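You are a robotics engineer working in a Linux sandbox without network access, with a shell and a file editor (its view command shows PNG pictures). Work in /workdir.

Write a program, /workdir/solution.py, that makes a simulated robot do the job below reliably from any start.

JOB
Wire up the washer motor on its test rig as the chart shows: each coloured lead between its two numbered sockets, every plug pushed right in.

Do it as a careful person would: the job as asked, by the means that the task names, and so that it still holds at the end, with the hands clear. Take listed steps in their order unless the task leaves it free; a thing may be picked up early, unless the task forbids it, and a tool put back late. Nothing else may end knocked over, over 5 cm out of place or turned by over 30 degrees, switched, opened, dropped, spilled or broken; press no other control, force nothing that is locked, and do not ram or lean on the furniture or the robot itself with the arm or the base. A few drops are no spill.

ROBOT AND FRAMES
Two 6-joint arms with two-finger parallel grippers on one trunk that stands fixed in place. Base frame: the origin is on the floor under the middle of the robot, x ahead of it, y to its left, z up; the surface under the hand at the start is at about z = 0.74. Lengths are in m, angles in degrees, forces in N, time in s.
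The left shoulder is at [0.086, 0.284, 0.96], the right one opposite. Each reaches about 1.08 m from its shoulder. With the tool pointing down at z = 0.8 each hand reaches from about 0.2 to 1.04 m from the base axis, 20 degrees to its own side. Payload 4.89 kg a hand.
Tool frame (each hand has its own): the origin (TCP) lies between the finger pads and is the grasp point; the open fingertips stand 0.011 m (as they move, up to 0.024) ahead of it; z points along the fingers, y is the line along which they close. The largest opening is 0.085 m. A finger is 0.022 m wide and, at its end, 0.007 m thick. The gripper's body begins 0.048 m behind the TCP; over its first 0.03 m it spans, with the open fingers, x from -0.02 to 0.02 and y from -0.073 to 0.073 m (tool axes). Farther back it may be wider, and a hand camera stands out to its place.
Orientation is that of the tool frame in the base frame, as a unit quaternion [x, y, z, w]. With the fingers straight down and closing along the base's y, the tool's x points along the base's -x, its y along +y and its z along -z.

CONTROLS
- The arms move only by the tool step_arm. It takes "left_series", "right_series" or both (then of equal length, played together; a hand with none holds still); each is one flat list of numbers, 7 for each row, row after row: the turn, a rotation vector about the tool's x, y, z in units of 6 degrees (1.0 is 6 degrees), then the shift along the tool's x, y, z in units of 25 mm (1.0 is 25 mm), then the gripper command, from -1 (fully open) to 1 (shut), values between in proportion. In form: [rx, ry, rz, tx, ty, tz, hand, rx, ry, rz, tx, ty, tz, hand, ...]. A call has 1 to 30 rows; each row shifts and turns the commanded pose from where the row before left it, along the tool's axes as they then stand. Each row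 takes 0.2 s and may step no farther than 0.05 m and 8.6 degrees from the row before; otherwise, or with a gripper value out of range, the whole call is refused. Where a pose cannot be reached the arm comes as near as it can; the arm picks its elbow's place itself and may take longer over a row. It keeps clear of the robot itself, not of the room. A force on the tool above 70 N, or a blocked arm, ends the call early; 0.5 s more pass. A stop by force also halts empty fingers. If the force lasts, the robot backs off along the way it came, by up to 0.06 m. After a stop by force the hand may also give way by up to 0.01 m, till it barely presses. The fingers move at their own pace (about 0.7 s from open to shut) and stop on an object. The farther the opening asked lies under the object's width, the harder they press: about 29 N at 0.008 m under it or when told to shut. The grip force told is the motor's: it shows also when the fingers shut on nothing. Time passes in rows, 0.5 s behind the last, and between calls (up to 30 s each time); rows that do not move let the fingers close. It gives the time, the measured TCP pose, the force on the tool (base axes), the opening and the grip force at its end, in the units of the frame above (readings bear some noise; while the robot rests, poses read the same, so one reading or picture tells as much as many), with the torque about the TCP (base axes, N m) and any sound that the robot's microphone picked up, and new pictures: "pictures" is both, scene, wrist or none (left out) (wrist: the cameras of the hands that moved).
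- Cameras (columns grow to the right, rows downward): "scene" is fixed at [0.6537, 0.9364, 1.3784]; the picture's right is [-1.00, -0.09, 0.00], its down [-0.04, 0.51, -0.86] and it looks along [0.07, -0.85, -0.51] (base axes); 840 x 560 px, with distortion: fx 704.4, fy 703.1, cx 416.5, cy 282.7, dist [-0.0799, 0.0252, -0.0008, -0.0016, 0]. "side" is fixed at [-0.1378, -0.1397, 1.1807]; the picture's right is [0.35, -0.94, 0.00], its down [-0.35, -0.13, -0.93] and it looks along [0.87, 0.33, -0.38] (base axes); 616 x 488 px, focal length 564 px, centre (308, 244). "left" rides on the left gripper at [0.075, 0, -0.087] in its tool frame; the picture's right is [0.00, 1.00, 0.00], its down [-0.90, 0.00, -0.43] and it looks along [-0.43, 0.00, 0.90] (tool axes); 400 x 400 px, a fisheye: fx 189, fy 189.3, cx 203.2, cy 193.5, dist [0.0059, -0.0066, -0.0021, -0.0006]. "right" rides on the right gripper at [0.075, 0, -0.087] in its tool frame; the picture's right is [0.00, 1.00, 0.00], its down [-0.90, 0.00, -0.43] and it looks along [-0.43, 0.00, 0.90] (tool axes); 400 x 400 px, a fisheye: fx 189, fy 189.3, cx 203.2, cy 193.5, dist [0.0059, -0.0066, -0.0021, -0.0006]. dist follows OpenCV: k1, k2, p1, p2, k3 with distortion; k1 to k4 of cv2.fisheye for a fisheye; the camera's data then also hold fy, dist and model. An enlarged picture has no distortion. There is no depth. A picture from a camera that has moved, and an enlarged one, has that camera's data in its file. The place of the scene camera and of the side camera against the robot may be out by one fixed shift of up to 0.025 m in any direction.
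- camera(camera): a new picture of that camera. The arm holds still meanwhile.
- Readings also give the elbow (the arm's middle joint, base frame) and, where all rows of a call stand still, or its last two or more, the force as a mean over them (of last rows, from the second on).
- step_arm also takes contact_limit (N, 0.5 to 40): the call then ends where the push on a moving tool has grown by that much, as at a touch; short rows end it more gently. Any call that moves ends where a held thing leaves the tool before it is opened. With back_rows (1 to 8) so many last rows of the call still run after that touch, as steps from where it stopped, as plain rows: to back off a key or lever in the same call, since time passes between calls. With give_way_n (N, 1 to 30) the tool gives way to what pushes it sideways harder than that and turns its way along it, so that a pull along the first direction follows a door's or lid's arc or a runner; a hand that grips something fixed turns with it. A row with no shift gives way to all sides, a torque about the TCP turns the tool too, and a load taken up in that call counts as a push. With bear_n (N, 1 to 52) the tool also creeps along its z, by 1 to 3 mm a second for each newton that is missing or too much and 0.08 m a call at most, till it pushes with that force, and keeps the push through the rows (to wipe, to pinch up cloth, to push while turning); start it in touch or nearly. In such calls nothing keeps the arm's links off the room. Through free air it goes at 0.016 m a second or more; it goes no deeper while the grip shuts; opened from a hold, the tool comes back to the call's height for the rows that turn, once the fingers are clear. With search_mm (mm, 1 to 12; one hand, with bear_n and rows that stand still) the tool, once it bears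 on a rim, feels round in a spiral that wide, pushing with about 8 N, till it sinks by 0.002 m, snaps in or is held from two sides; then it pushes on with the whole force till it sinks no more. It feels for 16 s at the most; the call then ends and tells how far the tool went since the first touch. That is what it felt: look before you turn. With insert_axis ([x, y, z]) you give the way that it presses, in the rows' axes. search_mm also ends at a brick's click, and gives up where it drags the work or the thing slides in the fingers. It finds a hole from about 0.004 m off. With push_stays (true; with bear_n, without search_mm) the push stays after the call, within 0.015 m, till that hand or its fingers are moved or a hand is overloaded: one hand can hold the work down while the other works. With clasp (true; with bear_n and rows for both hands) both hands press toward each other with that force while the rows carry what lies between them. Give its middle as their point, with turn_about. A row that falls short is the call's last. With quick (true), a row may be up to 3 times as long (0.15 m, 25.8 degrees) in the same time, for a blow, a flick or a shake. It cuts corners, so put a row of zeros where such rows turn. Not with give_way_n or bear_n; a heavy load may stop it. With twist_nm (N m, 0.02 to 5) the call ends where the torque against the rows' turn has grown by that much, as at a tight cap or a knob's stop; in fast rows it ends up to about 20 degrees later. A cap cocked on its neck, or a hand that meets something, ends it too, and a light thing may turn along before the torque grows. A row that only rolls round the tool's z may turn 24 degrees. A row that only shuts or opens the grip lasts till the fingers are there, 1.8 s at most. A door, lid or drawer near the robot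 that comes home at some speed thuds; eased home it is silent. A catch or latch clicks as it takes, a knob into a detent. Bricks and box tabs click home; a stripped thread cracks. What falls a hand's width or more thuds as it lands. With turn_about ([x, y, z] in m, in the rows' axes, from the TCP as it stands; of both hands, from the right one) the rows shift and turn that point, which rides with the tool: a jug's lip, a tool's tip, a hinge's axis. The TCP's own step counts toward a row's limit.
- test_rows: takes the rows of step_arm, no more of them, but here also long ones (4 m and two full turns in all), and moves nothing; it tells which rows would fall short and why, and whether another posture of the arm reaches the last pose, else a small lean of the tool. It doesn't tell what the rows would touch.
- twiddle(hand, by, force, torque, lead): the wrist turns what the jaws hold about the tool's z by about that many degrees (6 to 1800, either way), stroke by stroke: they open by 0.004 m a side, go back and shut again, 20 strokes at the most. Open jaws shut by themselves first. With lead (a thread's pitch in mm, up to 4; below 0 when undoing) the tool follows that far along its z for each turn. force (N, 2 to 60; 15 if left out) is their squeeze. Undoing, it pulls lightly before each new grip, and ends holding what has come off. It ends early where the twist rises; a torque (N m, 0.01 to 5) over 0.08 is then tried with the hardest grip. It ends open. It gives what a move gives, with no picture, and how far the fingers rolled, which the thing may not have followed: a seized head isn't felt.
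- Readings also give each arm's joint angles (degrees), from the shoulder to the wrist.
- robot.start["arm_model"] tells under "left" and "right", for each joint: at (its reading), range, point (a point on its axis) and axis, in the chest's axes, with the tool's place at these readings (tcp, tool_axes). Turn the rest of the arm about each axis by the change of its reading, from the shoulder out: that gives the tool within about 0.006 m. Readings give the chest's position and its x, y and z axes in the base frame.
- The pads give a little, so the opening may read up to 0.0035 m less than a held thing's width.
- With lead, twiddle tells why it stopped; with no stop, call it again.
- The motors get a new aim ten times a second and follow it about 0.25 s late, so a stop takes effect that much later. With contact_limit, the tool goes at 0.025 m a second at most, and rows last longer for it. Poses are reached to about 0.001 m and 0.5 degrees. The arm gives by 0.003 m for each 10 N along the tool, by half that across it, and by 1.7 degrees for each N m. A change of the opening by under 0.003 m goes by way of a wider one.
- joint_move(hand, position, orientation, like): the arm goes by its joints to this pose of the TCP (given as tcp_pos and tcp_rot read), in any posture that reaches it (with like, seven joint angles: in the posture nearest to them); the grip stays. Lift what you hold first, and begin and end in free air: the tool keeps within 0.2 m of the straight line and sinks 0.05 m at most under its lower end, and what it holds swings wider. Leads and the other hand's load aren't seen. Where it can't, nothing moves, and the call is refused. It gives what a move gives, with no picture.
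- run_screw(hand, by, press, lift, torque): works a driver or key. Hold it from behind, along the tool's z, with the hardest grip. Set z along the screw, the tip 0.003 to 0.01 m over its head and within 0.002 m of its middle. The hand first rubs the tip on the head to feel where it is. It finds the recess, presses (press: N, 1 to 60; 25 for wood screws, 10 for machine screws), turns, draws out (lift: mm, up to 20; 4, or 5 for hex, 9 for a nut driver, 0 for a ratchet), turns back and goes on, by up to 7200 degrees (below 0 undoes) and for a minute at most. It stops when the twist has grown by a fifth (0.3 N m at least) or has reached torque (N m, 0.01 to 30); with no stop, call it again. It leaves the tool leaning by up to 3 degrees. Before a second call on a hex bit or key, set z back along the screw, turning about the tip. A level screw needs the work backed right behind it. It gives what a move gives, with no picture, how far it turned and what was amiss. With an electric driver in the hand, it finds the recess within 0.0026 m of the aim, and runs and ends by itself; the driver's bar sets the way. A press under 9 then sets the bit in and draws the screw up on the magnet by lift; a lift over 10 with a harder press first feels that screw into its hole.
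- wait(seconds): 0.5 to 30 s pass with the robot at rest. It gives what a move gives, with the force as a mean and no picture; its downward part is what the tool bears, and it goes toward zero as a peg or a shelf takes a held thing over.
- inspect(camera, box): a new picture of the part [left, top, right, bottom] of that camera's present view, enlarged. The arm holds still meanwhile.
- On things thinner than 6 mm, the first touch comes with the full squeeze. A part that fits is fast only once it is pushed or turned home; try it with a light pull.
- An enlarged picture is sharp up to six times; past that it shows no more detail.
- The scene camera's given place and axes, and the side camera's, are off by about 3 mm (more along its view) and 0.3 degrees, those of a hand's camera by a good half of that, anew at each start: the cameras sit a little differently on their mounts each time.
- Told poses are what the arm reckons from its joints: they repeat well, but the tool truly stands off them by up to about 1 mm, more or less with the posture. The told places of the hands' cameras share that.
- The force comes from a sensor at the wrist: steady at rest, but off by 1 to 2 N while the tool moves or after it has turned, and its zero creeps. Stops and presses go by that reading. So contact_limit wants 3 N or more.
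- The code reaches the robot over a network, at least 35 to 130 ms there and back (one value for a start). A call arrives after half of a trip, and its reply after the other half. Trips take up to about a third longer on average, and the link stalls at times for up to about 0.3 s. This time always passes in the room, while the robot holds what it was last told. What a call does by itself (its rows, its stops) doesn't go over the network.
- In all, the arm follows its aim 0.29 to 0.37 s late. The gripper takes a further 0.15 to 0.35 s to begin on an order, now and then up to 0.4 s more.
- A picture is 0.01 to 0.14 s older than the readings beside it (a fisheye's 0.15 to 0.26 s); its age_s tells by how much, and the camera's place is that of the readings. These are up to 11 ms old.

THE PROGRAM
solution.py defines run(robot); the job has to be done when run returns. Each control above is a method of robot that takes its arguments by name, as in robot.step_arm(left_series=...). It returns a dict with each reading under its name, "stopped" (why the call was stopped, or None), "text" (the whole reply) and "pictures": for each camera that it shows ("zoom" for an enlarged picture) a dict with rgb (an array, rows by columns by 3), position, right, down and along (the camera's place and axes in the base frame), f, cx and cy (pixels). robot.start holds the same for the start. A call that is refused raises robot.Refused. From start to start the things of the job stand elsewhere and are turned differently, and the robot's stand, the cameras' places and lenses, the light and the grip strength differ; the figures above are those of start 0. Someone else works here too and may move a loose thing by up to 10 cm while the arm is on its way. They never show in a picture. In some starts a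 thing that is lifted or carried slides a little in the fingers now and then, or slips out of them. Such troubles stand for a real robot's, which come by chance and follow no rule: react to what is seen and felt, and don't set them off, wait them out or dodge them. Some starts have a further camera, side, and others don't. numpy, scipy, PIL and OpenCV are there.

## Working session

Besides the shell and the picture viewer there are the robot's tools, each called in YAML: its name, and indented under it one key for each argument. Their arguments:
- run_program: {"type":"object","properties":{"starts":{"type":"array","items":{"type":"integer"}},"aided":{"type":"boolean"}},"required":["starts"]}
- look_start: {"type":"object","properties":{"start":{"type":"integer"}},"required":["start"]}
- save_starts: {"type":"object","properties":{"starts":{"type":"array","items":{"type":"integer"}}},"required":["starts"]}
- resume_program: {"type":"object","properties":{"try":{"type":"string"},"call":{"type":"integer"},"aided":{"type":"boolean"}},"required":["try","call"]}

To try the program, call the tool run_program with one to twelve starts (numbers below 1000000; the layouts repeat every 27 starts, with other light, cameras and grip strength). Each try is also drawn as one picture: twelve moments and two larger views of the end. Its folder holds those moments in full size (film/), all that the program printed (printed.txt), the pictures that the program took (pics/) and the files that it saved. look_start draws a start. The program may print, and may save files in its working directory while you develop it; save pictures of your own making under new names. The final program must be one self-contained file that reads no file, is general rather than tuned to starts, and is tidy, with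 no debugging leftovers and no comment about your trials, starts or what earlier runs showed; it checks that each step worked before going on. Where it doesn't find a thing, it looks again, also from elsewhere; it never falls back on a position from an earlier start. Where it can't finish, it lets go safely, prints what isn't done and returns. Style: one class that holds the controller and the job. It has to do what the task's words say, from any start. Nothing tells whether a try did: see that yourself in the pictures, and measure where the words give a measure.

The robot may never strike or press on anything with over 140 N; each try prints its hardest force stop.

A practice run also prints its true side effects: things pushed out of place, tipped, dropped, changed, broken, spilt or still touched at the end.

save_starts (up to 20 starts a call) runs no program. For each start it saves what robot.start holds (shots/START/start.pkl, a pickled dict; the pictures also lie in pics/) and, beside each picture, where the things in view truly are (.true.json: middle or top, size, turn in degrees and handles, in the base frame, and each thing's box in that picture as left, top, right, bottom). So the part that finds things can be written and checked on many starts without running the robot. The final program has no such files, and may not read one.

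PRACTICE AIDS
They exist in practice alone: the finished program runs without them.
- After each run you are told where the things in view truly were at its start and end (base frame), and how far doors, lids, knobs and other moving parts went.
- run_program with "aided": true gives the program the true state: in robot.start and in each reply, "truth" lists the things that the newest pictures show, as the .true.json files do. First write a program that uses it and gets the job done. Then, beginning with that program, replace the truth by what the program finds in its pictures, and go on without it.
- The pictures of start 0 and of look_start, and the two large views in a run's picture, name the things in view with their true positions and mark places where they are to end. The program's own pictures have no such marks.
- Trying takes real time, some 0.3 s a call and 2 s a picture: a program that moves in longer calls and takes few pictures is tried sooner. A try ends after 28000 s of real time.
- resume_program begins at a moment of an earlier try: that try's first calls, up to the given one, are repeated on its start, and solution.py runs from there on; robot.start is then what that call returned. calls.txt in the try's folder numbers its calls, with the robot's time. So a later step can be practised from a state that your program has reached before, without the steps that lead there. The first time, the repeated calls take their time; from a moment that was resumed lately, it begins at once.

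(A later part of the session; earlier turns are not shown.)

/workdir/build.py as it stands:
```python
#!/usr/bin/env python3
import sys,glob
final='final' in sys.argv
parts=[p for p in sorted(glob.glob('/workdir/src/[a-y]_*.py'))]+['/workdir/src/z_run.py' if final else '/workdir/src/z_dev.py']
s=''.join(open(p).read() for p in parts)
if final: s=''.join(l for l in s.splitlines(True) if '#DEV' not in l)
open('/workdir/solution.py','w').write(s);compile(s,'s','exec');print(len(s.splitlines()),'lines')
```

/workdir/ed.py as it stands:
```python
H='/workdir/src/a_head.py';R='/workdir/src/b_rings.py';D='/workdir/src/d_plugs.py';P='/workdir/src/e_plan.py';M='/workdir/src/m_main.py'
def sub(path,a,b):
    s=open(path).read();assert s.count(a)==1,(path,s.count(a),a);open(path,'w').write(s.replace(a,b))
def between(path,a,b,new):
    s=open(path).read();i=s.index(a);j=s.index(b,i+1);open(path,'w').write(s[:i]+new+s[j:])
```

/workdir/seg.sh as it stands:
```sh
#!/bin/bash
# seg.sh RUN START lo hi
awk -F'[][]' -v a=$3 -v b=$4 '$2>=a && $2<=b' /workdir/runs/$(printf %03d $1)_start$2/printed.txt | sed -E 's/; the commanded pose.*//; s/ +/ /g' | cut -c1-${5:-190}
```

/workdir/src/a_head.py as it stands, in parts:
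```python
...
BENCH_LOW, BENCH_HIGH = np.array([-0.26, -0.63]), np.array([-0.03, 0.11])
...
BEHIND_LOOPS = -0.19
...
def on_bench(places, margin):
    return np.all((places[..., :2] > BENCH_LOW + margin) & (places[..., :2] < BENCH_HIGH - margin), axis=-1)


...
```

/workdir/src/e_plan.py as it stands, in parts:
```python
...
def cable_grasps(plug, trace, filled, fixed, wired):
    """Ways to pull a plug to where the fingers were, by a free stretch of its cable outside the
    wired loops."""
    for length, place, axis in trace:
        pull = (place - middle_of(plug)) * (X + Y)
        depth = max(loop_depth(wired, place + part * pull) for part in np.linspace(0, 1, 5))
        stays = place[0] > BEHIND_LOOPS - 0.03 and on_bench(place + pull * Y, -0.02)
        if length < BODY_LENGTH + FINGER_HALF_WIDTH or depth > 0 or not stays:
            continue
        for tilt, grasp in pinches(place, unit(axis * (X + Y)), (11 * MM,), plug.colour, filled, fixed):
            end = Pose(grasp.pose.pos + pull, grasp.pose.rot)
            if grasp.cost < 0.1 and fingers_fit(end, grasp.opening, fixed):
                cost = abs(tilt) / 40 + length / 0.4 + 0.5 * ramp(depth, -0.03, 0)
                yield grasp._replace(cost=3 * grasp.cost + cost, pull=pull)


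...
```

```bash
cd /workdir && cat src/b_rings.py src/b_s_chart.py src/d_plugs.py src/z_dev.py src/z_run.py; cat hack2.txt; cat sumr.sh
```

```text
# ---------------------------------------------------------------- seeing sockets

def find_rings(view, panel, half_width, half_height, step, least):
    """Pixels of the socket rings that lie about the middle of an upright panel."""
    reach = round(10 * MM / step)
    radius = step * np.hypot(*np.mgrid[-reach:reach + 1, -reach:reach + 1])
    ring = np.clip(np.maximum(RING_RADII[0] - radius, radius - RING_RADII[1]) / step, -1, 1)
    ys, zs = (np.arange(-half - 10 * MM, half + 10 * MM, step) for half in (half_width, half_height))
    pixels = project(view, carry(panel, ys[None, :, None] * Y + zs[:, None, None] * Z))
    grey = sample(view.rgb.mean(axis=2).astype(np.float32), pixels)
    match = cv2.matchTemplate(grey, ring.astype(np.float32), cv2.TM_CCOEFF_NORMED)
    whole = cv2.erode(grey, np.ones(ring.shape))[reach:-reach, reach:-reach] > 0
    peaks = (match == cv2.dilate(match, np.ones((reach, reach)))) & (match > least) & whole
    spots = []
    for row, col in np.argwhere(peaks[1:-1, 1:-1]) + 1:
        spots.append([0, ys[col + reach] + step * peak_offset(*match[row, col - 1:col + 2]),
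                      zs[row + reach] + step * peak_offset(*match[row - 1:row + 2, col])])
    return project(view, carry(panel, np.reshape(spots, (-1, 3))))


def ring_candidates(view):
    """Places at socket height where the view shows something like a ring, panel unknown."""
    places = []
    for swing, away in product(range(-30, 31, 15), np.geomspace(0.14, 0.6, 13)):
        rot = turn((heading_of(view.pose.rot[:, 2]) + swing) * Z)
        middle = view.pose.pos * (X + Y) + away * rot[:, 0] + SOCKET_HEIGHT * Z
        pixels = find_rings(view, Pose(middle, rot), 0.5, 0.02, MM, 0.62)
        places.extend(on_plane(view, pixels, 2, SOCKET_HEIGHT))
    return places


def match_socket_row(places, eye):
    """The rig's pose from ring candidates seen from the eye, or None if it is in doubt."""
    spots = []
    for place in places:
        if all(np.linalg.norm(place - spot) > 4 * MM for spot in spots):
            spots.append(place)
    if len(spots) < 9:
        return None
    tree, fits = cKDTree(spots), []
    for left, right in combinations(spots, 2):
        if np.cross(left - eye, right - eye)[2] > 0:
            left, right = right, left
        span = np.linalg.norm(right - left)
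        spans = SOCKET_ROW[None] - SOCKET_ROW[:, None]
        for i, j in np.argwhere((spans > 0.2) & (abs(spans - span) < 0.04 * span)):
            row = left + np.outer(spans[i] / spans[i, j], right - left)
            fits.append((np.sum(tree.query(row)[0] < 3 * MM), eye + (row - eye) * spans[i, j] / span))
    count, row = max(fits, key=lambda fit: fit[0], default=(0, None))
    rival = max((n for n, other in fits if np.linalg.norm(other[7] - row[7]) > 0.02), default=0)
    if count < max(9, rival + 2):
        return None
    return Pose(row[0] - SOCKET_HEIGHT * Z, turn((heading_of(row[-1] - row[0]) + 90) * Z))


def sight_sockets(view):
    """The free sockets that a view shows: their indices and their pixels."""
    pixels = find_rings(view, Pose(SOCKETS.mean(axis=0), np.eye(3)), 0.3, 0.01, 0.3 * MM, 0.75)
    miss, index = cKDTree(SOCKETS).query(on_plane(view, pixels, 0, 0.0))
    return index[miss < 0.01], pixels[miss < 0.01]


def adjust(views):
    """Small corrections of the rig's pose and the camera's mount that explain the sockets seen.

    Also gives the set of sockets that were seen and their median miss.
    """
    sightings = [(view, *sight_sockets(view)) for view in views]

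    def corrections(p):
        return Pose(p[:3] * MM, turn(p[3] * Z)), Pose(p[4:7] * MM, turn(p[7:]))

    def misses(p):
        rig, mount = corrections(p)
        parts = []
        for view, index, pixels in sightings:
            view, sockets = view._replace(pose=chain(view.pose, mount)), carry(rig, SOCKETS[index])
            depth = (sockets - view.pose.pos) @ view.pose.rot[:, 2:]
            parts.append((project(view, sockets) - pixels) * depth / view.f)
        return np.concatenate(parts).ravel()

    best = least_squares(lambda p: np.r_[misses(p) / (0.25 * MM), p[4:7] / 3, p[7:] / 0.3],
                         np.zeros(10), loss="soft_l1").x
    seen = {i for _, index, _ in sightings for i in index}
    return *corrections(best), seen, np.median(abs(misses(best))) if seen else np.inf


# ---------------------------------------------------------------- reading the chart

def read_chart(view):
    """For each colour, the two sockets whose dots its line joins; None if that is in doubt."""
    rows, cols = np.mgrid[-8:9, -12:DOT_ROW[-1] + 13]
    dots = np.uint8(np.hypot(rows, abs(cols[..., None] - DOT_ROW).min(axis=2)) > DOT_RADIUS)
    grid = MM * (np.arange(320, -320, -1)[:, None] * Y + np.arange(35, -55, -1)[:, None, None] * Z)
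    fits = []
    for back, swing in product(np.linspace(-0.1, 0.1, 41), np.linspace(-15, 15, 21)):
        board = Pose(BEHIND_SOCKETS + back * X, turn(swing * Z) @ turn(BOARD_LEAN * Y))
        sheet = sample(view.rgb, project(view, carry(board, grid)))
        match = cv2.matchTemplate(sheet[:-20].max(axis=2), dots, cv2.TM_CCOEFF_NORMED)
        _, score, _, (col, row) = cv2.minMaxLoc(match)
        fits.append((score, sheet[row + 19:row + 26, col + 12:].mean(axis=0)))
    score, under_dots = max(fits, key=lambda fit: fit[0])
    inks = under_dots[DOT_ROW] / (under_dots[DOT_ROW + 11] + 1)
    misses = distance(inks, np.repeat(list(INKS.values()), 2, axis=0)[:, None])
    ends, sockets = linear_sum_assignment(misses)
    say("chart", f"{score:.2f} {misses[ends, sockets].max():.2f}", sockets + 1)  #DEV
    if score < 0.6 or misses[ends, sockets].max() > 0.45:
        return None
    return dict(zip(COLOURS, np.sort(sockets.reshape(-1, 2)).tolist()))


# ---------------------------------------------------------------- seeing leads

def ramp(value, zero, one):
    return np.clip((value - zero) / (one - zero), 0, 1).astype(np.float32)


def disc(size):
    return cv2.getStructuringElement(cv2.MORPH_ELLIPSE, (size, size))


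def make_view(rgb, pose, f, centre, depth):
    """A picture with, for each paint, a soft mask and an image in which its edges stand out."""
    def morph(image, operation, width):
        return cv2.morphologyEx(image, operation, disc(2 * round(width / 2 * f / depth - 0.5) + 1))

    smooth = cv2.GaussianBlur(rgb.astype(np.float32), (0, 0), 0.7) + 1
    grey = smooth.mean(axis=2)
    lit = grey >= np.median(grey)
    smooth /= np.median(smooth[lit] / grey[lit, None], axis=0)
    hue, saturation, top = cv2.split(cv2.cvtColor(smooth, cv2.COLOR_RGB2HSV))
    bottom = smooth.min(axis=2)
    vivid = ramp(saturation, 0.15, 0.4) * ramp(top - bottom, 10, 24)
    nearest = np.argmin([abs((hue - h + 180) % 360 - 180) for h in HUES.values()], axis=0)
    masks = {paint: vivid * (nearest == k) for k, paint in enumerate(HUES)}
    contrasts = dict(masks, white=np.log(bottom) / 0.25, black=-np.log(top) / 0.6,
                     brass=vivid * ramp(abs(hue - 44), 20, 13))

    # Black and white are told from the grey bench by brightness, and from shadows by width.
    coarse = cv2.resize(grey, (50, 50), interpolation=cv2.INTER_NEAREST)
    bench = cv2.resize(percentile_filter(coarse, 62, min(25, round(6 * MM * f / depth))), grey.shape[::-1])
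    dark = ramp(top / np.maximum(bench, np.median(grey)), 0.58, 0.43) * (1 - vivid)
    masks["black"] = morph(morph(dark, cv2.MORPH_CLOSE, 3 * MM), cv2.MORPH_OPEN, 2.8 * MM)
    beside = morph(bottom + 255 * np.maximum(vivid, masks["black"]), cv2.MORPH_OPEN, 16 * MM)
    bright = ramp(bottom / bench, 1.04, 1.14) * ramp(bottom / beside, 1.1, 1.25)
    masks["white"] = morph(bright, cv2.MORPH_OPEN, 1.5 * MM)
    return View(rgb, pose, f, centre, masks, contrasts)


def plug_score(view, colour, faces, axes, slack, pin=True):
    """How well the outline of a plug in each of the poses fits the view, from 0 to 1.

    Compares the picture `slack` inside of the outline with the picture as far outside of it.
    """
    faces, axes = faces[:, None], axes[:, None]
    sight = unit(faces - view.pose.pos)
    side = unit(np.cross(axes, sight))
    ahead = np.cross(sight, side)
    squash = np.sum(axes * sight, axis=2, keepdims=True)
    across = np.cross(axes, side) * np.sign(squash)

    def outline_score(outline, paint):
        station, radius, angle = np.tile(outline, (2, 1)).T[..., None]
        cos = np.cos(np.radians(angle)) * np.repeat([[1], [-1]], len(outline), axis=0)
        sin = np.sin(np.radians(angle))
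        points = faces + MM * (station * axes + radius * (cos * side + sin * across))
        normals = unit(sin * ahead + (abs(squash) + 0.05) * cos * side)
        inner, outer = (sample(view.contrasts[paint], project(view, points + way * slack * normals))
                        for way in (-1, 1))
        return np.tanh(1.5 * (inner - outer)).clip(-0.2).mean(axis=1) / np.tanh(1.5)

    spine = faces - MM * np.arange(3, 38, 4)[:, None] * axes
    body = (0.7 * outline_score(BODY_OUTLINE, colour)
            + 0.3 * sample(view.masks[colour], project(view, spine)).mean(axis=1))
    return 0.7 * body + 0.3 * outline_score(PIN_OUTLINE, "brass") if pin else body


def find_plugs(view, colour):
    """The loose plugs of a colour in one view, taken to lie flat on the bench; the best first."""
    rows, cols = np.mgrid[:view.rgb.shape[0]:2, :view.rgb.shape[1]:2].reshape(2, -1)
    spots = on_plane(view, np.c_[cols, rows], 2, PLUG_RADIUS)
    pixel = (spots - view.pose.pos) @ view.pose.rot[:, 2] / view.f
    solid = cv2.morphologyEx(view.masks[colour], cv2.MORPH_CLOSE, np.ones((3, 3))) > 0.4
    depth, to_brass = (pixel * cv2.distanceTransform(np.uint8(mask), cv2.DIST_L2, 3)[rows, cols]
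                       for mask in (solid, view.contrasts["brass"] < 0.3))
    spots = spots[(depth > 2.3 * MM) & (to_brass < 25 * MM) & (spots[:, 0] < 0.02)][:1500]
    if not len(spots):
        return []
    angles = np.radians(np.arange(0, 360, 7.5))
    axes = np.c_[np.cos(angles), np.sin(angles), 0 * angles]
    scores = np.array([plug_score(view, colour, spots + 12 * MM * axis, axis[None], 1.5 * MM)
                       for axis in axes])
    plugs = []
    while scores.max() > 0.45 and len(plugs) < 4:
        way, spot = np.unravel_index(scores.argmax(), scores.shape)
        plugs.append(Plug(colour, spots[spot] + 12 * MM * axes[way], axes[way], scores.max()))
        apart = spots - spots[spot]
        along, aside = abs(apart @ axes[way]), abs(apart @ np.cross(Z, axes[way]))
        scores[:, (along < 25 * MM) & (aside < 7 * MM)] = 0
    return plugs


def fit_plug(views, plug, shift_spread, turn_spread, pull=0.0, pin=True):
    """The pose near the plug's that fits all views best, by a cross-entropy search.

    `pull` is the score lost for each square mm that the plug's middle strays.
    """
    side = unit(np.cross(Z, plug.axis))
    basis = np.array([plug.axis, side, np.cross(plug.axis, side)])

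    def judge(p, slack):
        axes = unit(plug.axis + np.radians(p[:, 3:]) @ basis[1:])
        faces = plug.face + p[:, :3] @ basis + 15 * MM * (axes - plug.axis)
        scores = [plug_score(view, plug.colour, faces, axes, slack, pin) for view in views]
        return faces, axes, np.mean(scores, axis=0)

    random = np.random.default_rng(0)
    scale = np.r_[np.broadcast_to(shift_spread, 3), np.broadcast_to(turn_spread, 2)]
    mean, spread = np.zeros(5), np.eye(5)
    finest = max(0.3 * MM, 1.5 * np.linalg.norm(plug.face - views[0].pose.pos) / views[0].f)
    for slack in np.geomspace(1.6 * MM, finest, 12):
        tries = random.multivariate_normal(mean, spread, 500)
        strayed = np.sum((tries * scale)[:, :3] ** 2, axis=1) / MM ** 2
        best = tries[np.argsort(judge(tries * scale, slack)[2] - pull * strayed)[-50:]]
        mean, spread = best.mean(axis=0), np.cov(best.T) + 0.1 * spread
    return Plug(plug.colour, *(value[0] for value in judge(mean[None] * scale, MM)))


def locate_plug(views, plug):
    """The pose in space of a plug that was found in the first of the views."""
    ends = project(views[0], plug.face + np.outer([12 * MM, -30 * MM], plug.axis))
    heights = np.arange(2, 70, 1.5) * MM
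    fronts, backs = np.stack([on_plane(views[0], ends, 2, height) for height in heights], axis=1)
    axes = unit(fronts[:, None] - backs[None]).reshape(-1, 3)
    faces = (fronts[:, None] + backs[None]).reshape(-1, 3) / 2 + 9 * MM * axes
    best = np.argmax(sum(plug_score(view, plug.colour, faces, axes, 1.5 * MM) for view in views))
    return fit_plug(views, plug._replace(face=faces[best], axis=axes[best]), 1.5 * MM, 6)


def carve(views, middle, half_size):
    """The points over the bench that the views agree to be filled, for each paint."""
    side = np.arange(-half_size, half_size, 1.5 * MM)
    heights = np.arange(2, 52, 2) * MM
    grid = np.stack(np.meshgrid(middle[0] + side, middle[1] + side, heights), axis=-1)
    points = grid[grid[..., 0] < -8 * MM]
    votes = np.zeros((len(points), 0), int)
    for view in views:
        layers = [np.full(view.rgb.shape[:2], 0.4)] + [view.masks[paint] for paint in PAINTS]
        labels = np.pad(np.argmax(layers, axis=0), 1, constant_values=-1)
        cols, rows = np.clip(np.round(project(view, points)) + 1, 0, len(labels) - 1).astype(int).T
        label = labels[rows, cols]
        points, votes = points[label != 0], np.c_[votes, label][label != 0]
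    return {paint: points[np.sum(votes == k, axis=1) >= 2] for k, paint in enumerate(PAINTS, 1)}


def trace_cable(plug, points, longest):
    """Follows the cable from a plug through its filled points: length, place and direction."""
    place, axis, trace = plug.face - BODY_LENGTH * plug.axis, plug.axis, []
    for length in np.arange(BODY_LENGTH + 6 * MM, longest, 6 * MM):
        ahead = place - 6 * MM * axis
        offsets = points - ahead
        near = offsets[(abs(offsets @ axis) < 2 * MM) & (distance(offsets * (X + Y + Z / 2), 0) < 5 * MM)]
        if len(near) > 3:
            ahead = ahead + near.mean(axis=0)
            axis = unit(2 * axis + unit(place - ahead))
            trace.append((length, ahead, axis))
        place = ahead
    return trace


def lead_mask(view, colour):
    """The pixels of a lead in a wide view, without fringes and specks."""
    mask = cv2.morphologyEx(np.uint8(view.masks[colour] > 0.4), cv2.MORPH_OPEN, disc(3))
    _, parts, stats, _ = cv2.connectedComponentsWithStats(mask)
    return mask * (stats[parts, cv2.CC_STAT_AREA] > 90)


def map_leads(views):
    """For each colour, the places on the bench that show it and the leads that lie across it."""
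    spots, across = {colour: np.empty((0, 3)) for colour in COLOURS}, {colour: set() for colour in COLOURS}
    for view in views:
        places = on_plane(view, np.indices(view.rgb.shape[1::-1]).T, 2, PLUG_RADIUS)
        masks = {colour: lead_mask(view, colour) for colour in COLOURS}
        for colour, mask in masks.items():
            spots[colour] = np.vstack([spots[colour], places[mask > 0][::7]])
            gaps = (cv2.morphologyEx(mask, cv2.MORPH_CLOSE, disc(21)) > mask) & on_bench(places, -0.02)
            across[colour] |= {other for other in COLOURS if masks[other][gaps].sum() > 5}
    return spots, across


def socket_gap(view, socket, colour):
    """How far a plug of this colour stands out of a socket; endless if the view shows none."""
    gaps = np.arange(-2 * MM, PIN_LENGTH, 0.2 * MM)
    faces = SOCKETS[socket] - np.outer(gaps, X)
    scores = sum(plug_score(view, colour, faces, X[None], slack, pin=False)
                 for slack in (0.6 * MM, 1.2 * MM)) / 2
    say("  gap", socket + 1, f"{gaps[scores.argmax()] / MM:.1f} {scores.max():.2f}")  #DEV
    return gaps[scores.argmax()] if scores.max() > 0.45 else np.inf


import time as _time
LOG, CALLS, SPENT = [], [0], {}
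def plain(o):
    if isinstance(o, View): o = o._replace(rgb=cv2.imencode('.png', o.rgb)[1], masks=None, contrasts=None)
    if isinstance(o, tuple) and hasattr(o, '_fields'): return {'_t': type(o).__name__, **{k: plain(v) for k, v in zip(o._fields, o)}}
    if isinstance(o, (tuple, list)): return [plain(v) for v in o]
    return o
def note(tag, *things): LOG.append([tag, CALLS[0], *plain(things)])
def say(*a): print(f'[{CALLS[0]}]', *a)
def heard(state):
    extra = [l for l in state['text'].splitlines() if not l.startswith(('left', 'right', 'time', 'chest', 'stops so far', 'heard: snap'))]
    if extra: say('   text:', ' | '.join(extra)[:300])
class suppress:
    def __init__(self, *kinds): self.kinds = kinds
    def __enter__(self): pass
    def __exit__(self, kind, error, tb):
        if kind and issubclass(kind, self.kinds): say('  SETBACK', error); return True
class Counting:
    def __init__(self, robot): self._r = robot; self.start = robot.start; self.Refused = robot.Refused
    def __getattr__(self, name):
        def call(**kw):
            CALLS[0] += 1
            t = _time.time(); r = getattr(self._r, name)(**kw); SPENT[name] = SPENT.get(name, 0) + _time.time() - t
            return r
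        return call
def run(robot):
    import pickle, traceback
    np.set_printoptions(precision=1, suppress=True, linewidth=200)
    t0, c0 = _time.time(), _time.process_time()
    try:
        MotorWiring(Counting(robot)).run()
    except Exception:
        print('CRASH', traceback.format_exc())
    finally:
        print('REAL', _time.time() - t0, 'CPU', _time.process_time() - c0, SPENT, _time.strftime('%X'))
        pickle.dump(LOG, open('log.pkl', 'wb'))
        print(' ' * 3000)
def run(robot):
    MotorWiring(robot).run()

_hoist, _insert, _move, _init = MotorWiring.hoist, MotorWiring.insert, MotorWiring.move, MotorWiring.__init__
ST = dict(h=0, i=0, arm=None)
def init(self, robot):
    _init(self, robot)
    ST['r'] = r = np.random.default_rng(int(abs(self.state['left_tcp_pos'][0] + 7 * self.state['left_tcp_pos'][1]) * 1e5))
    ST['H'] = set(r.choice(10, 3, replace=False)); ST['I'] = set(r.choice(17, 2, replace=False))
def move(self, *poses, **kw):
    if ST['arm'] is not None:
        ST['arm'] -= 1
        if ST['arm'] < 0:
            ST['arm'] = None
            k = len(poses) - 1 if len(poses) < 3 else len(poses) - 2
            a = poses[k - 1] if k else self.shifted(0); b = poses[k]; f = ST['r'].uniform(0.2, 1)
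            self.play([*poses[:k], Pose(a.pos + f * (b.pos - a.pos), a.rot @ turn(f * turn_between(a.rot, b.rot)))], **kw)
            self.grip(0.025); self.grip(0)
            raise Setback(f"HACK DROP at {self.tool().pos / MM}")
    _move(self, *poses, **kw)
def hoist(self, socket):
    if ST['h'] in ST['H']: ST['arm'] = ST['r'].choice([0, 0, 1])
    ST['h'] += 1; _hoist(self, socket)
def insert(self, socket):
    if ST['i'] in ST['I']: ST['arm'] = 0
    ST['i'] += 1; _insert(self, socket)
MotorWiring.hoist, MotorWiring.insert, MotorWiring.move, MotorWiring.__init__ = hoist, insert, move, init
#!/bin/bash
# sumr.sh RUN : one block per start
for d in /workdir/runs/$(printf %03d $1)_*; do echo "== $(basename $d): $(grep -c STEP $d/printed.txt) steps; $(grep -h RESULT $d/printed.txt); $(grep -h REAL $d/printed.txt | cut -c1-9)"
awk '/STEP/{s=$1" "$3" "$4} /SETBACK|TUG|THREADS|PRESS|first touch|CRASH|Error|heard|off aim/{print "   " s " | " $0}' $d/printed.txt | sed -E 's/; the commanded pose.*//; s/ in hand \[[^]]*\]//; s/stopped in row [0-9]+ \(left hand\): //; s/ +/ /g' | cut -c1-${2:-150}; done
```

```bash
cd /workdir; cat regrasp.py
```

```text
# regrasp.py RUNS... : what choose_grasp picks now at logged steps that were costly
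from dev import *
from multiprocessing import Pool
CH={"green": [0,1], "black": [2,4], "white": [3,5], "red": [6,8],"blue": [7,11], "orange": [9,10], "yellow": [12,14], "purple": [13,15]}
def one(d):
    n,s=int(d[5:8]),int(d.split('start')[1]);L=load(n,s);J=MotorWiring(FakeRobot(s%27));J.rig=[e for e in L if e[0]=='rig'][-1][2];J.chart=CH
    out=[];S.say=lambda *a:out.append('      -> '+re.sub(r'.*cost','cost',re.sub(' +',' ',' '.join(map(str,a)))));np.set_printoptions(precision=0)
    for l in open(d+'/printed.txt'):
        if m:=re.search(r' enter (\d+)',l): last=int(m.group(1))-1
        if re.search(r' push .*True',l): J.seated.add(last)
        if m:=re.search(r'STEP (\w+) (\d)',l): col,k=m.groups()
        if m:=re.match(r'\[(\d+)\] +plug \[([^]]*)\].*cost (\S+)',l):
            if float(m.group(3))<.55: continue
            e=[e for e in L if e[0]=='examine' and e[1]==int(m.group(1))][-1];face=np.array(m.group(2).split(),float)*MM
            p=min(e[3],key=lambda p:distance(p.face,face));V=[full(v) for v in e[2]]
            pt=on_plane(V[0],np.array([200.,200]),2,.0055);rad=.11 if distance(pt,V[0].pose.pos)>.37 else .075
            J.examine=lambda plug,r:(p,carve(V,pt,rad-.01));J.tried=[];J.tries.clear()
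            out.append(f'{n}/{s} [{m.group(1)}] {col}{k} r{rad} was {m.group(3)}'+' TUG'*('TUG' in l))
            try: J.choose_grasp(p)
            except Setback as x: out.append('      -> REFUSED')
    return '\n'.join(out).replace('\n      ',' ')
print('\n'.join(filter(None,Pool(4).map(one,[d for r in sys.argv[1:] for d in sorted(glob.glob(f'runs/{int(r):03d}_*'))]))))
```

```bash
cd /workdir && grep -n -A16 "def cable_grasps" old/src_run013/e_plan.py; ./seg.sh 16 3 560 640 170
```

```text
82:def cable_grasps(plug, trace, filled, fixed, wired):
83-    """Ways to pull a plug by its cable to where the fingers were, from outside the wired loops."""
84-    for length, place, axis in trace:
85-        pull = (place - middle_of(plug)) * (X + Y)
86-        depth = max(loop_depth(wired, place + part * pull) for part in np.linspace(0, 1, 5))
87-        if length < BODY_LENGTH + FINGER_HALF_WIDTH or depth > 0 or not on_bench(place + pull * Y, -0.02):
88-            continue
89-        for tilt, grasp in pinches(place, unit(axis * (X + Y)), (11 * MM,), plug.colour, filled, fixed):
90-            if fingers_fit(Pose(grasp.pose.pos + pull, grasp.pose.rot), grasp.opening, fixed):
91-                cost = abs(tilt) / 40 + length / 0.4 + 0.5 * ramp(depth, -0.03, 0)
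92-                yield grasp._replace(cost=grasp.cost + cost, pull=pull)
93-
94-
95-def first_plug(loose, spots, across, penalty):
96-    """The plug to take first, in the order of the leads that has the fewest in each other's way."""
97-    def hindrances(plug, other):
98-        """How much another lead hinders taking the plug: while it is loose, and once it is wired."""
[561] text: heard: thud
[562] SETBACK HACK DROP at [-194.8 -550.9 276.3]
[571] order 0.00
[571] STEP blue 0 [-188.1 -540.5 5.5] score 0.89 loose 4+12 t 1120.0
[579] plug [-187.1 -540.4 4.9] head 20 pitch 0 score 0.96 cost 1.52 open 11 in hand [-47.3 0.5 19.4] tilt 0 TUG [-31.4 -11.1 0. ]
[581] down [ 0.2 -0.2 0.3] [-2.1 -2.4 0.2]
[582] shut 0.002 32.2 [-2.4 -2.5 0.1]
[594] order 0.00
[594] STEP blue 0 [-188.5 -552.5 5.5] score 0.84 loose 4+12 t 1158.2
[602] plug [-187.5 -552.2 5.5] head 42 pitch -1 score 0.99 cost 0.06 open 18 in hand [-14.5 0. 25.7] tilt 14 
[604] hover [-0.1 0.1 0.1] 1.00
[605] text: stopped in row 9 (left hand): the force on the tool changed by as much as was asked
[605] down [-1. -1. 3.8] [0.6 0.5 1.1]
[605] SETBACK something is in the fingers' way
[614] order 0.00
[614] STEP orange 0 [-190.1 -288.3 5.5] score 0.90 loose 4+12 t 1188.7
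[622] plug [-189.8 -287.6 5.3] head 3 pitch -0 score 0.97 cost 0.00 open 18 in hand [-14.5 0. 25.7] tilt 15 
[624] hover [-0. -0. 0.1] 1.00
[625] down [ 0.2 -0.5 -0.3] [-1.2 -0.5 -0.3]
[626] shut 0.0115 32.1 [-1.7 -0.4 0.1]
[626] hoist [-195. -430. 5.5] 10 50
[631] held [-0. -0. 0.6] [-0. -0.1 0.4] 0.92 w 0.0112
[633] enter 10 [-11.8 -0.1 0.3] [-1.2 -1.8 1.7]
[634] push [ 0.1 -0.1 0.2] [-11.3 -2.6 4.1] True
[635] push [ 0.1 -0.1 0.2] [-15.8 -3.2 5.1] True
```

```bash
cd /workdir && python3 - <<'E'
from ed import *
sub(P,"stays = place[0] > BEHIND_LOOPS - 0.03 and on_bench(place + pull * Y, -0.02)","stays = (place + pull / 4)[0] > BENCH_LOW[0] + 0.01 and on_bench(place + pull * Y, -0.02)")
E
./build.py && timeout 550 python3 regrasp.py 12 13 16 | cut -c1-170
```

```text
1251 lines
12/1 [283] red0 r0.075 was 0.77 TUG -> cost 0.77 open 11 in hand [-53. -0. 18.] tilt 0 TUG [-35. -18. -0.]
12/15 [189] black0 r0.075 was 0.73 TUG -> cost 0.58 open 18 in hand [-14. -0. 26.] tilt 14 
13/20 [467] black0 r0.075 was 0.89 -> cost 0.85 open 18 in hand [-1. 0. 22.] tilt 14 
13/23 [367] blue0 r0.11 was 0.73 TUG -> cost 0.73 open 11 in hand [-53. 0. 19.] tilt 0 TUG [-37. -13. -0.]
13/23 [510] red0 r0.11 was 0.87 TUG -> cost 0.87 open 11 in hand [-108. 0. 18.] tilt 0 THREADS TUG [-85. -40. -0.]
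13/24 [223] black0 r0.075 was 0.72 TUG -> cost 0.72 open 11 in hand [-47. -0. 18.] tilt 0 TUG [-27. 19. -0.]
13/24 [246] black0 r0.075 was 0.77 -> cost 0.72 open 11 in hand [-47. 0. 19.] tilt 0 TUG [-28. 18. -0.]
13/24 [366] green0 r0.11 was 0.84 TUG -> cost 0.84 open 11 in hand [-94. 0. 19.] tilt 0 THREADS TUG [-80. 10. -0.]
13/26 [222] red0 r0.075 was 0.73 TUG -> cost 0.73 open 11 in hand [-53. -0. 18.] tilt 0 TUG [-39. -2. -0.]
13/26 [427] green0 r0.075 was 0.78 TUG -> cost 0.79 open 11 in hand [-77. 2. 18.] tilt 0 TUG [-63. 4. -0.]
13/27 [286] orange0 r0.075 was 2.04 TUG -> cost 1.90 open 16 in hand [-1. 0. 22.] tilt 13  -> REFUSED
13/27 [369] orange0 r0.075 was 1.40 TUG -> cost 1.00 open 11 in hand [-89. -1. 23.] tilt 0 TUG [-40. 64. 0.]
13/27 [392] orange0 r0.075 was 1.57 TUG -> cost 0.77 open 11 in hand [-65. -2. 26.] tilt 0 TUG [-18. 47. 0.]
13/30 [234] red0 r0.075 was 0.72 TUG -> cost 0.66 open 18 in hand [-14. -0. 26.] tilt 15 
13/30 [257] red0 r0.075 was 0.71 -> cost 0.56 open 18 in hand [-14. 0. 26.] tilt 15 
13/31 [316] orange0 r0.075 was 0.81 TUG -> cost 0.81 open 11 in hand [-83. -2. 18.] tilt 0 TUG [-67. 18. -0.]
16/0 [387] orange0 r0.075 was 1.38 TUG -> cost 2.04 open 16 in hand [-1. 0. 22.] tilt 13  -> REFUSED
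16/10 [398] black0 r0.11 was 1.54 TUG -> cost 0.74 open 11 in hand [-53. -1. 16.] tilt 0 TUG [-24. 30. -0.]
16/10 [421] black0 r0.075 was 0.65 -> cost 0.75 open 18 in hand [-14. 0. 26.] tilt 26 
16/10 [489] red0 r0.075 was 0.58 -> cost 0.61 open 18 in hand [-20. -0. 27.] tilt 15 
16/10 [635] purple0 r0.075 was 1.12 TUG -> cost 0.72 open 11 in hand [-47. -0. 19.] tilt 0 TUG [ -0. -33. -0.]
16/13 [503] yellow0 r0.075 was 0.56 -> cost 0.60 open 16 in hand [-14. 0. 26.] tilt 13 
16/3 [68] black0 r0.075 was 1.19 TUG -> cost 0.81 open 11 in hand [-80. 10. 37.] tilt 0 TUG [-67. -2. 0.]
16/3 [237] black0 r0.075 was 1.58 TUG -> cost 0.90 open 18 in hand [-1. 0. 22.] tilt 10 
16/3 [579] blue0 r0.075 was 1.52 TUG -> cost 0.72 open 11 in hand [-47. 1. 19.] tilt 0 TUG [-32. -11. 0.]
16/5 [210] green1 r0.075 was 1.75 -> cost 1.81 open 16 in hand [-18. -0. 35.] tilt 30  -> REFUSED
16/5 [471] red1 r0.075 was 6.84 -> cost 6.76 open 18 in hand [-20. 0. 27.] tilt 12  -> REFUSED
16/5 [527] orange0 r0.11 was 3.07 -> cost 3.09 open 18 in hand [-14. 0. 26.] tilt 1 THREADS  -> REFUSED
16/7 [429] blue1 r0.075 was 1.61 -> cost 1.12 open 18 in hand [-1. 0. 22.] tilt 13 
16/8 [157] black0 r0.075 was 1.25 TUG -> cost 0.80 open 18 in hand [-1. -0. 22.] tilt 14 
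16/8 [180] black0 r0.075 was 1.56 TUG -> cost 4.16 open 16 in hand [-1. 0. 21.] tilt 7  -> REFUSED
16/8 [203] black0 r0.075 was 2.42 TUG -> cost 1.01 open 18 in hand [-1. 0. 23.] tilt 15 
16/8 [222] black0 r0.075 was 2.90 TUG -> cost 1.27 open 16 in hand [-1. 0. 22.] tilt 14 
16/8 [401] black0 r0.075 was 1.25 -> cost 1.23 open 16 in hand [-20. 0. 30.] tilt 31 
16/8 [455] black1 r0.075 was 0.88 -> cost 0.75 open 18 in hand [-14. 0. 27.] tilt 15 
```

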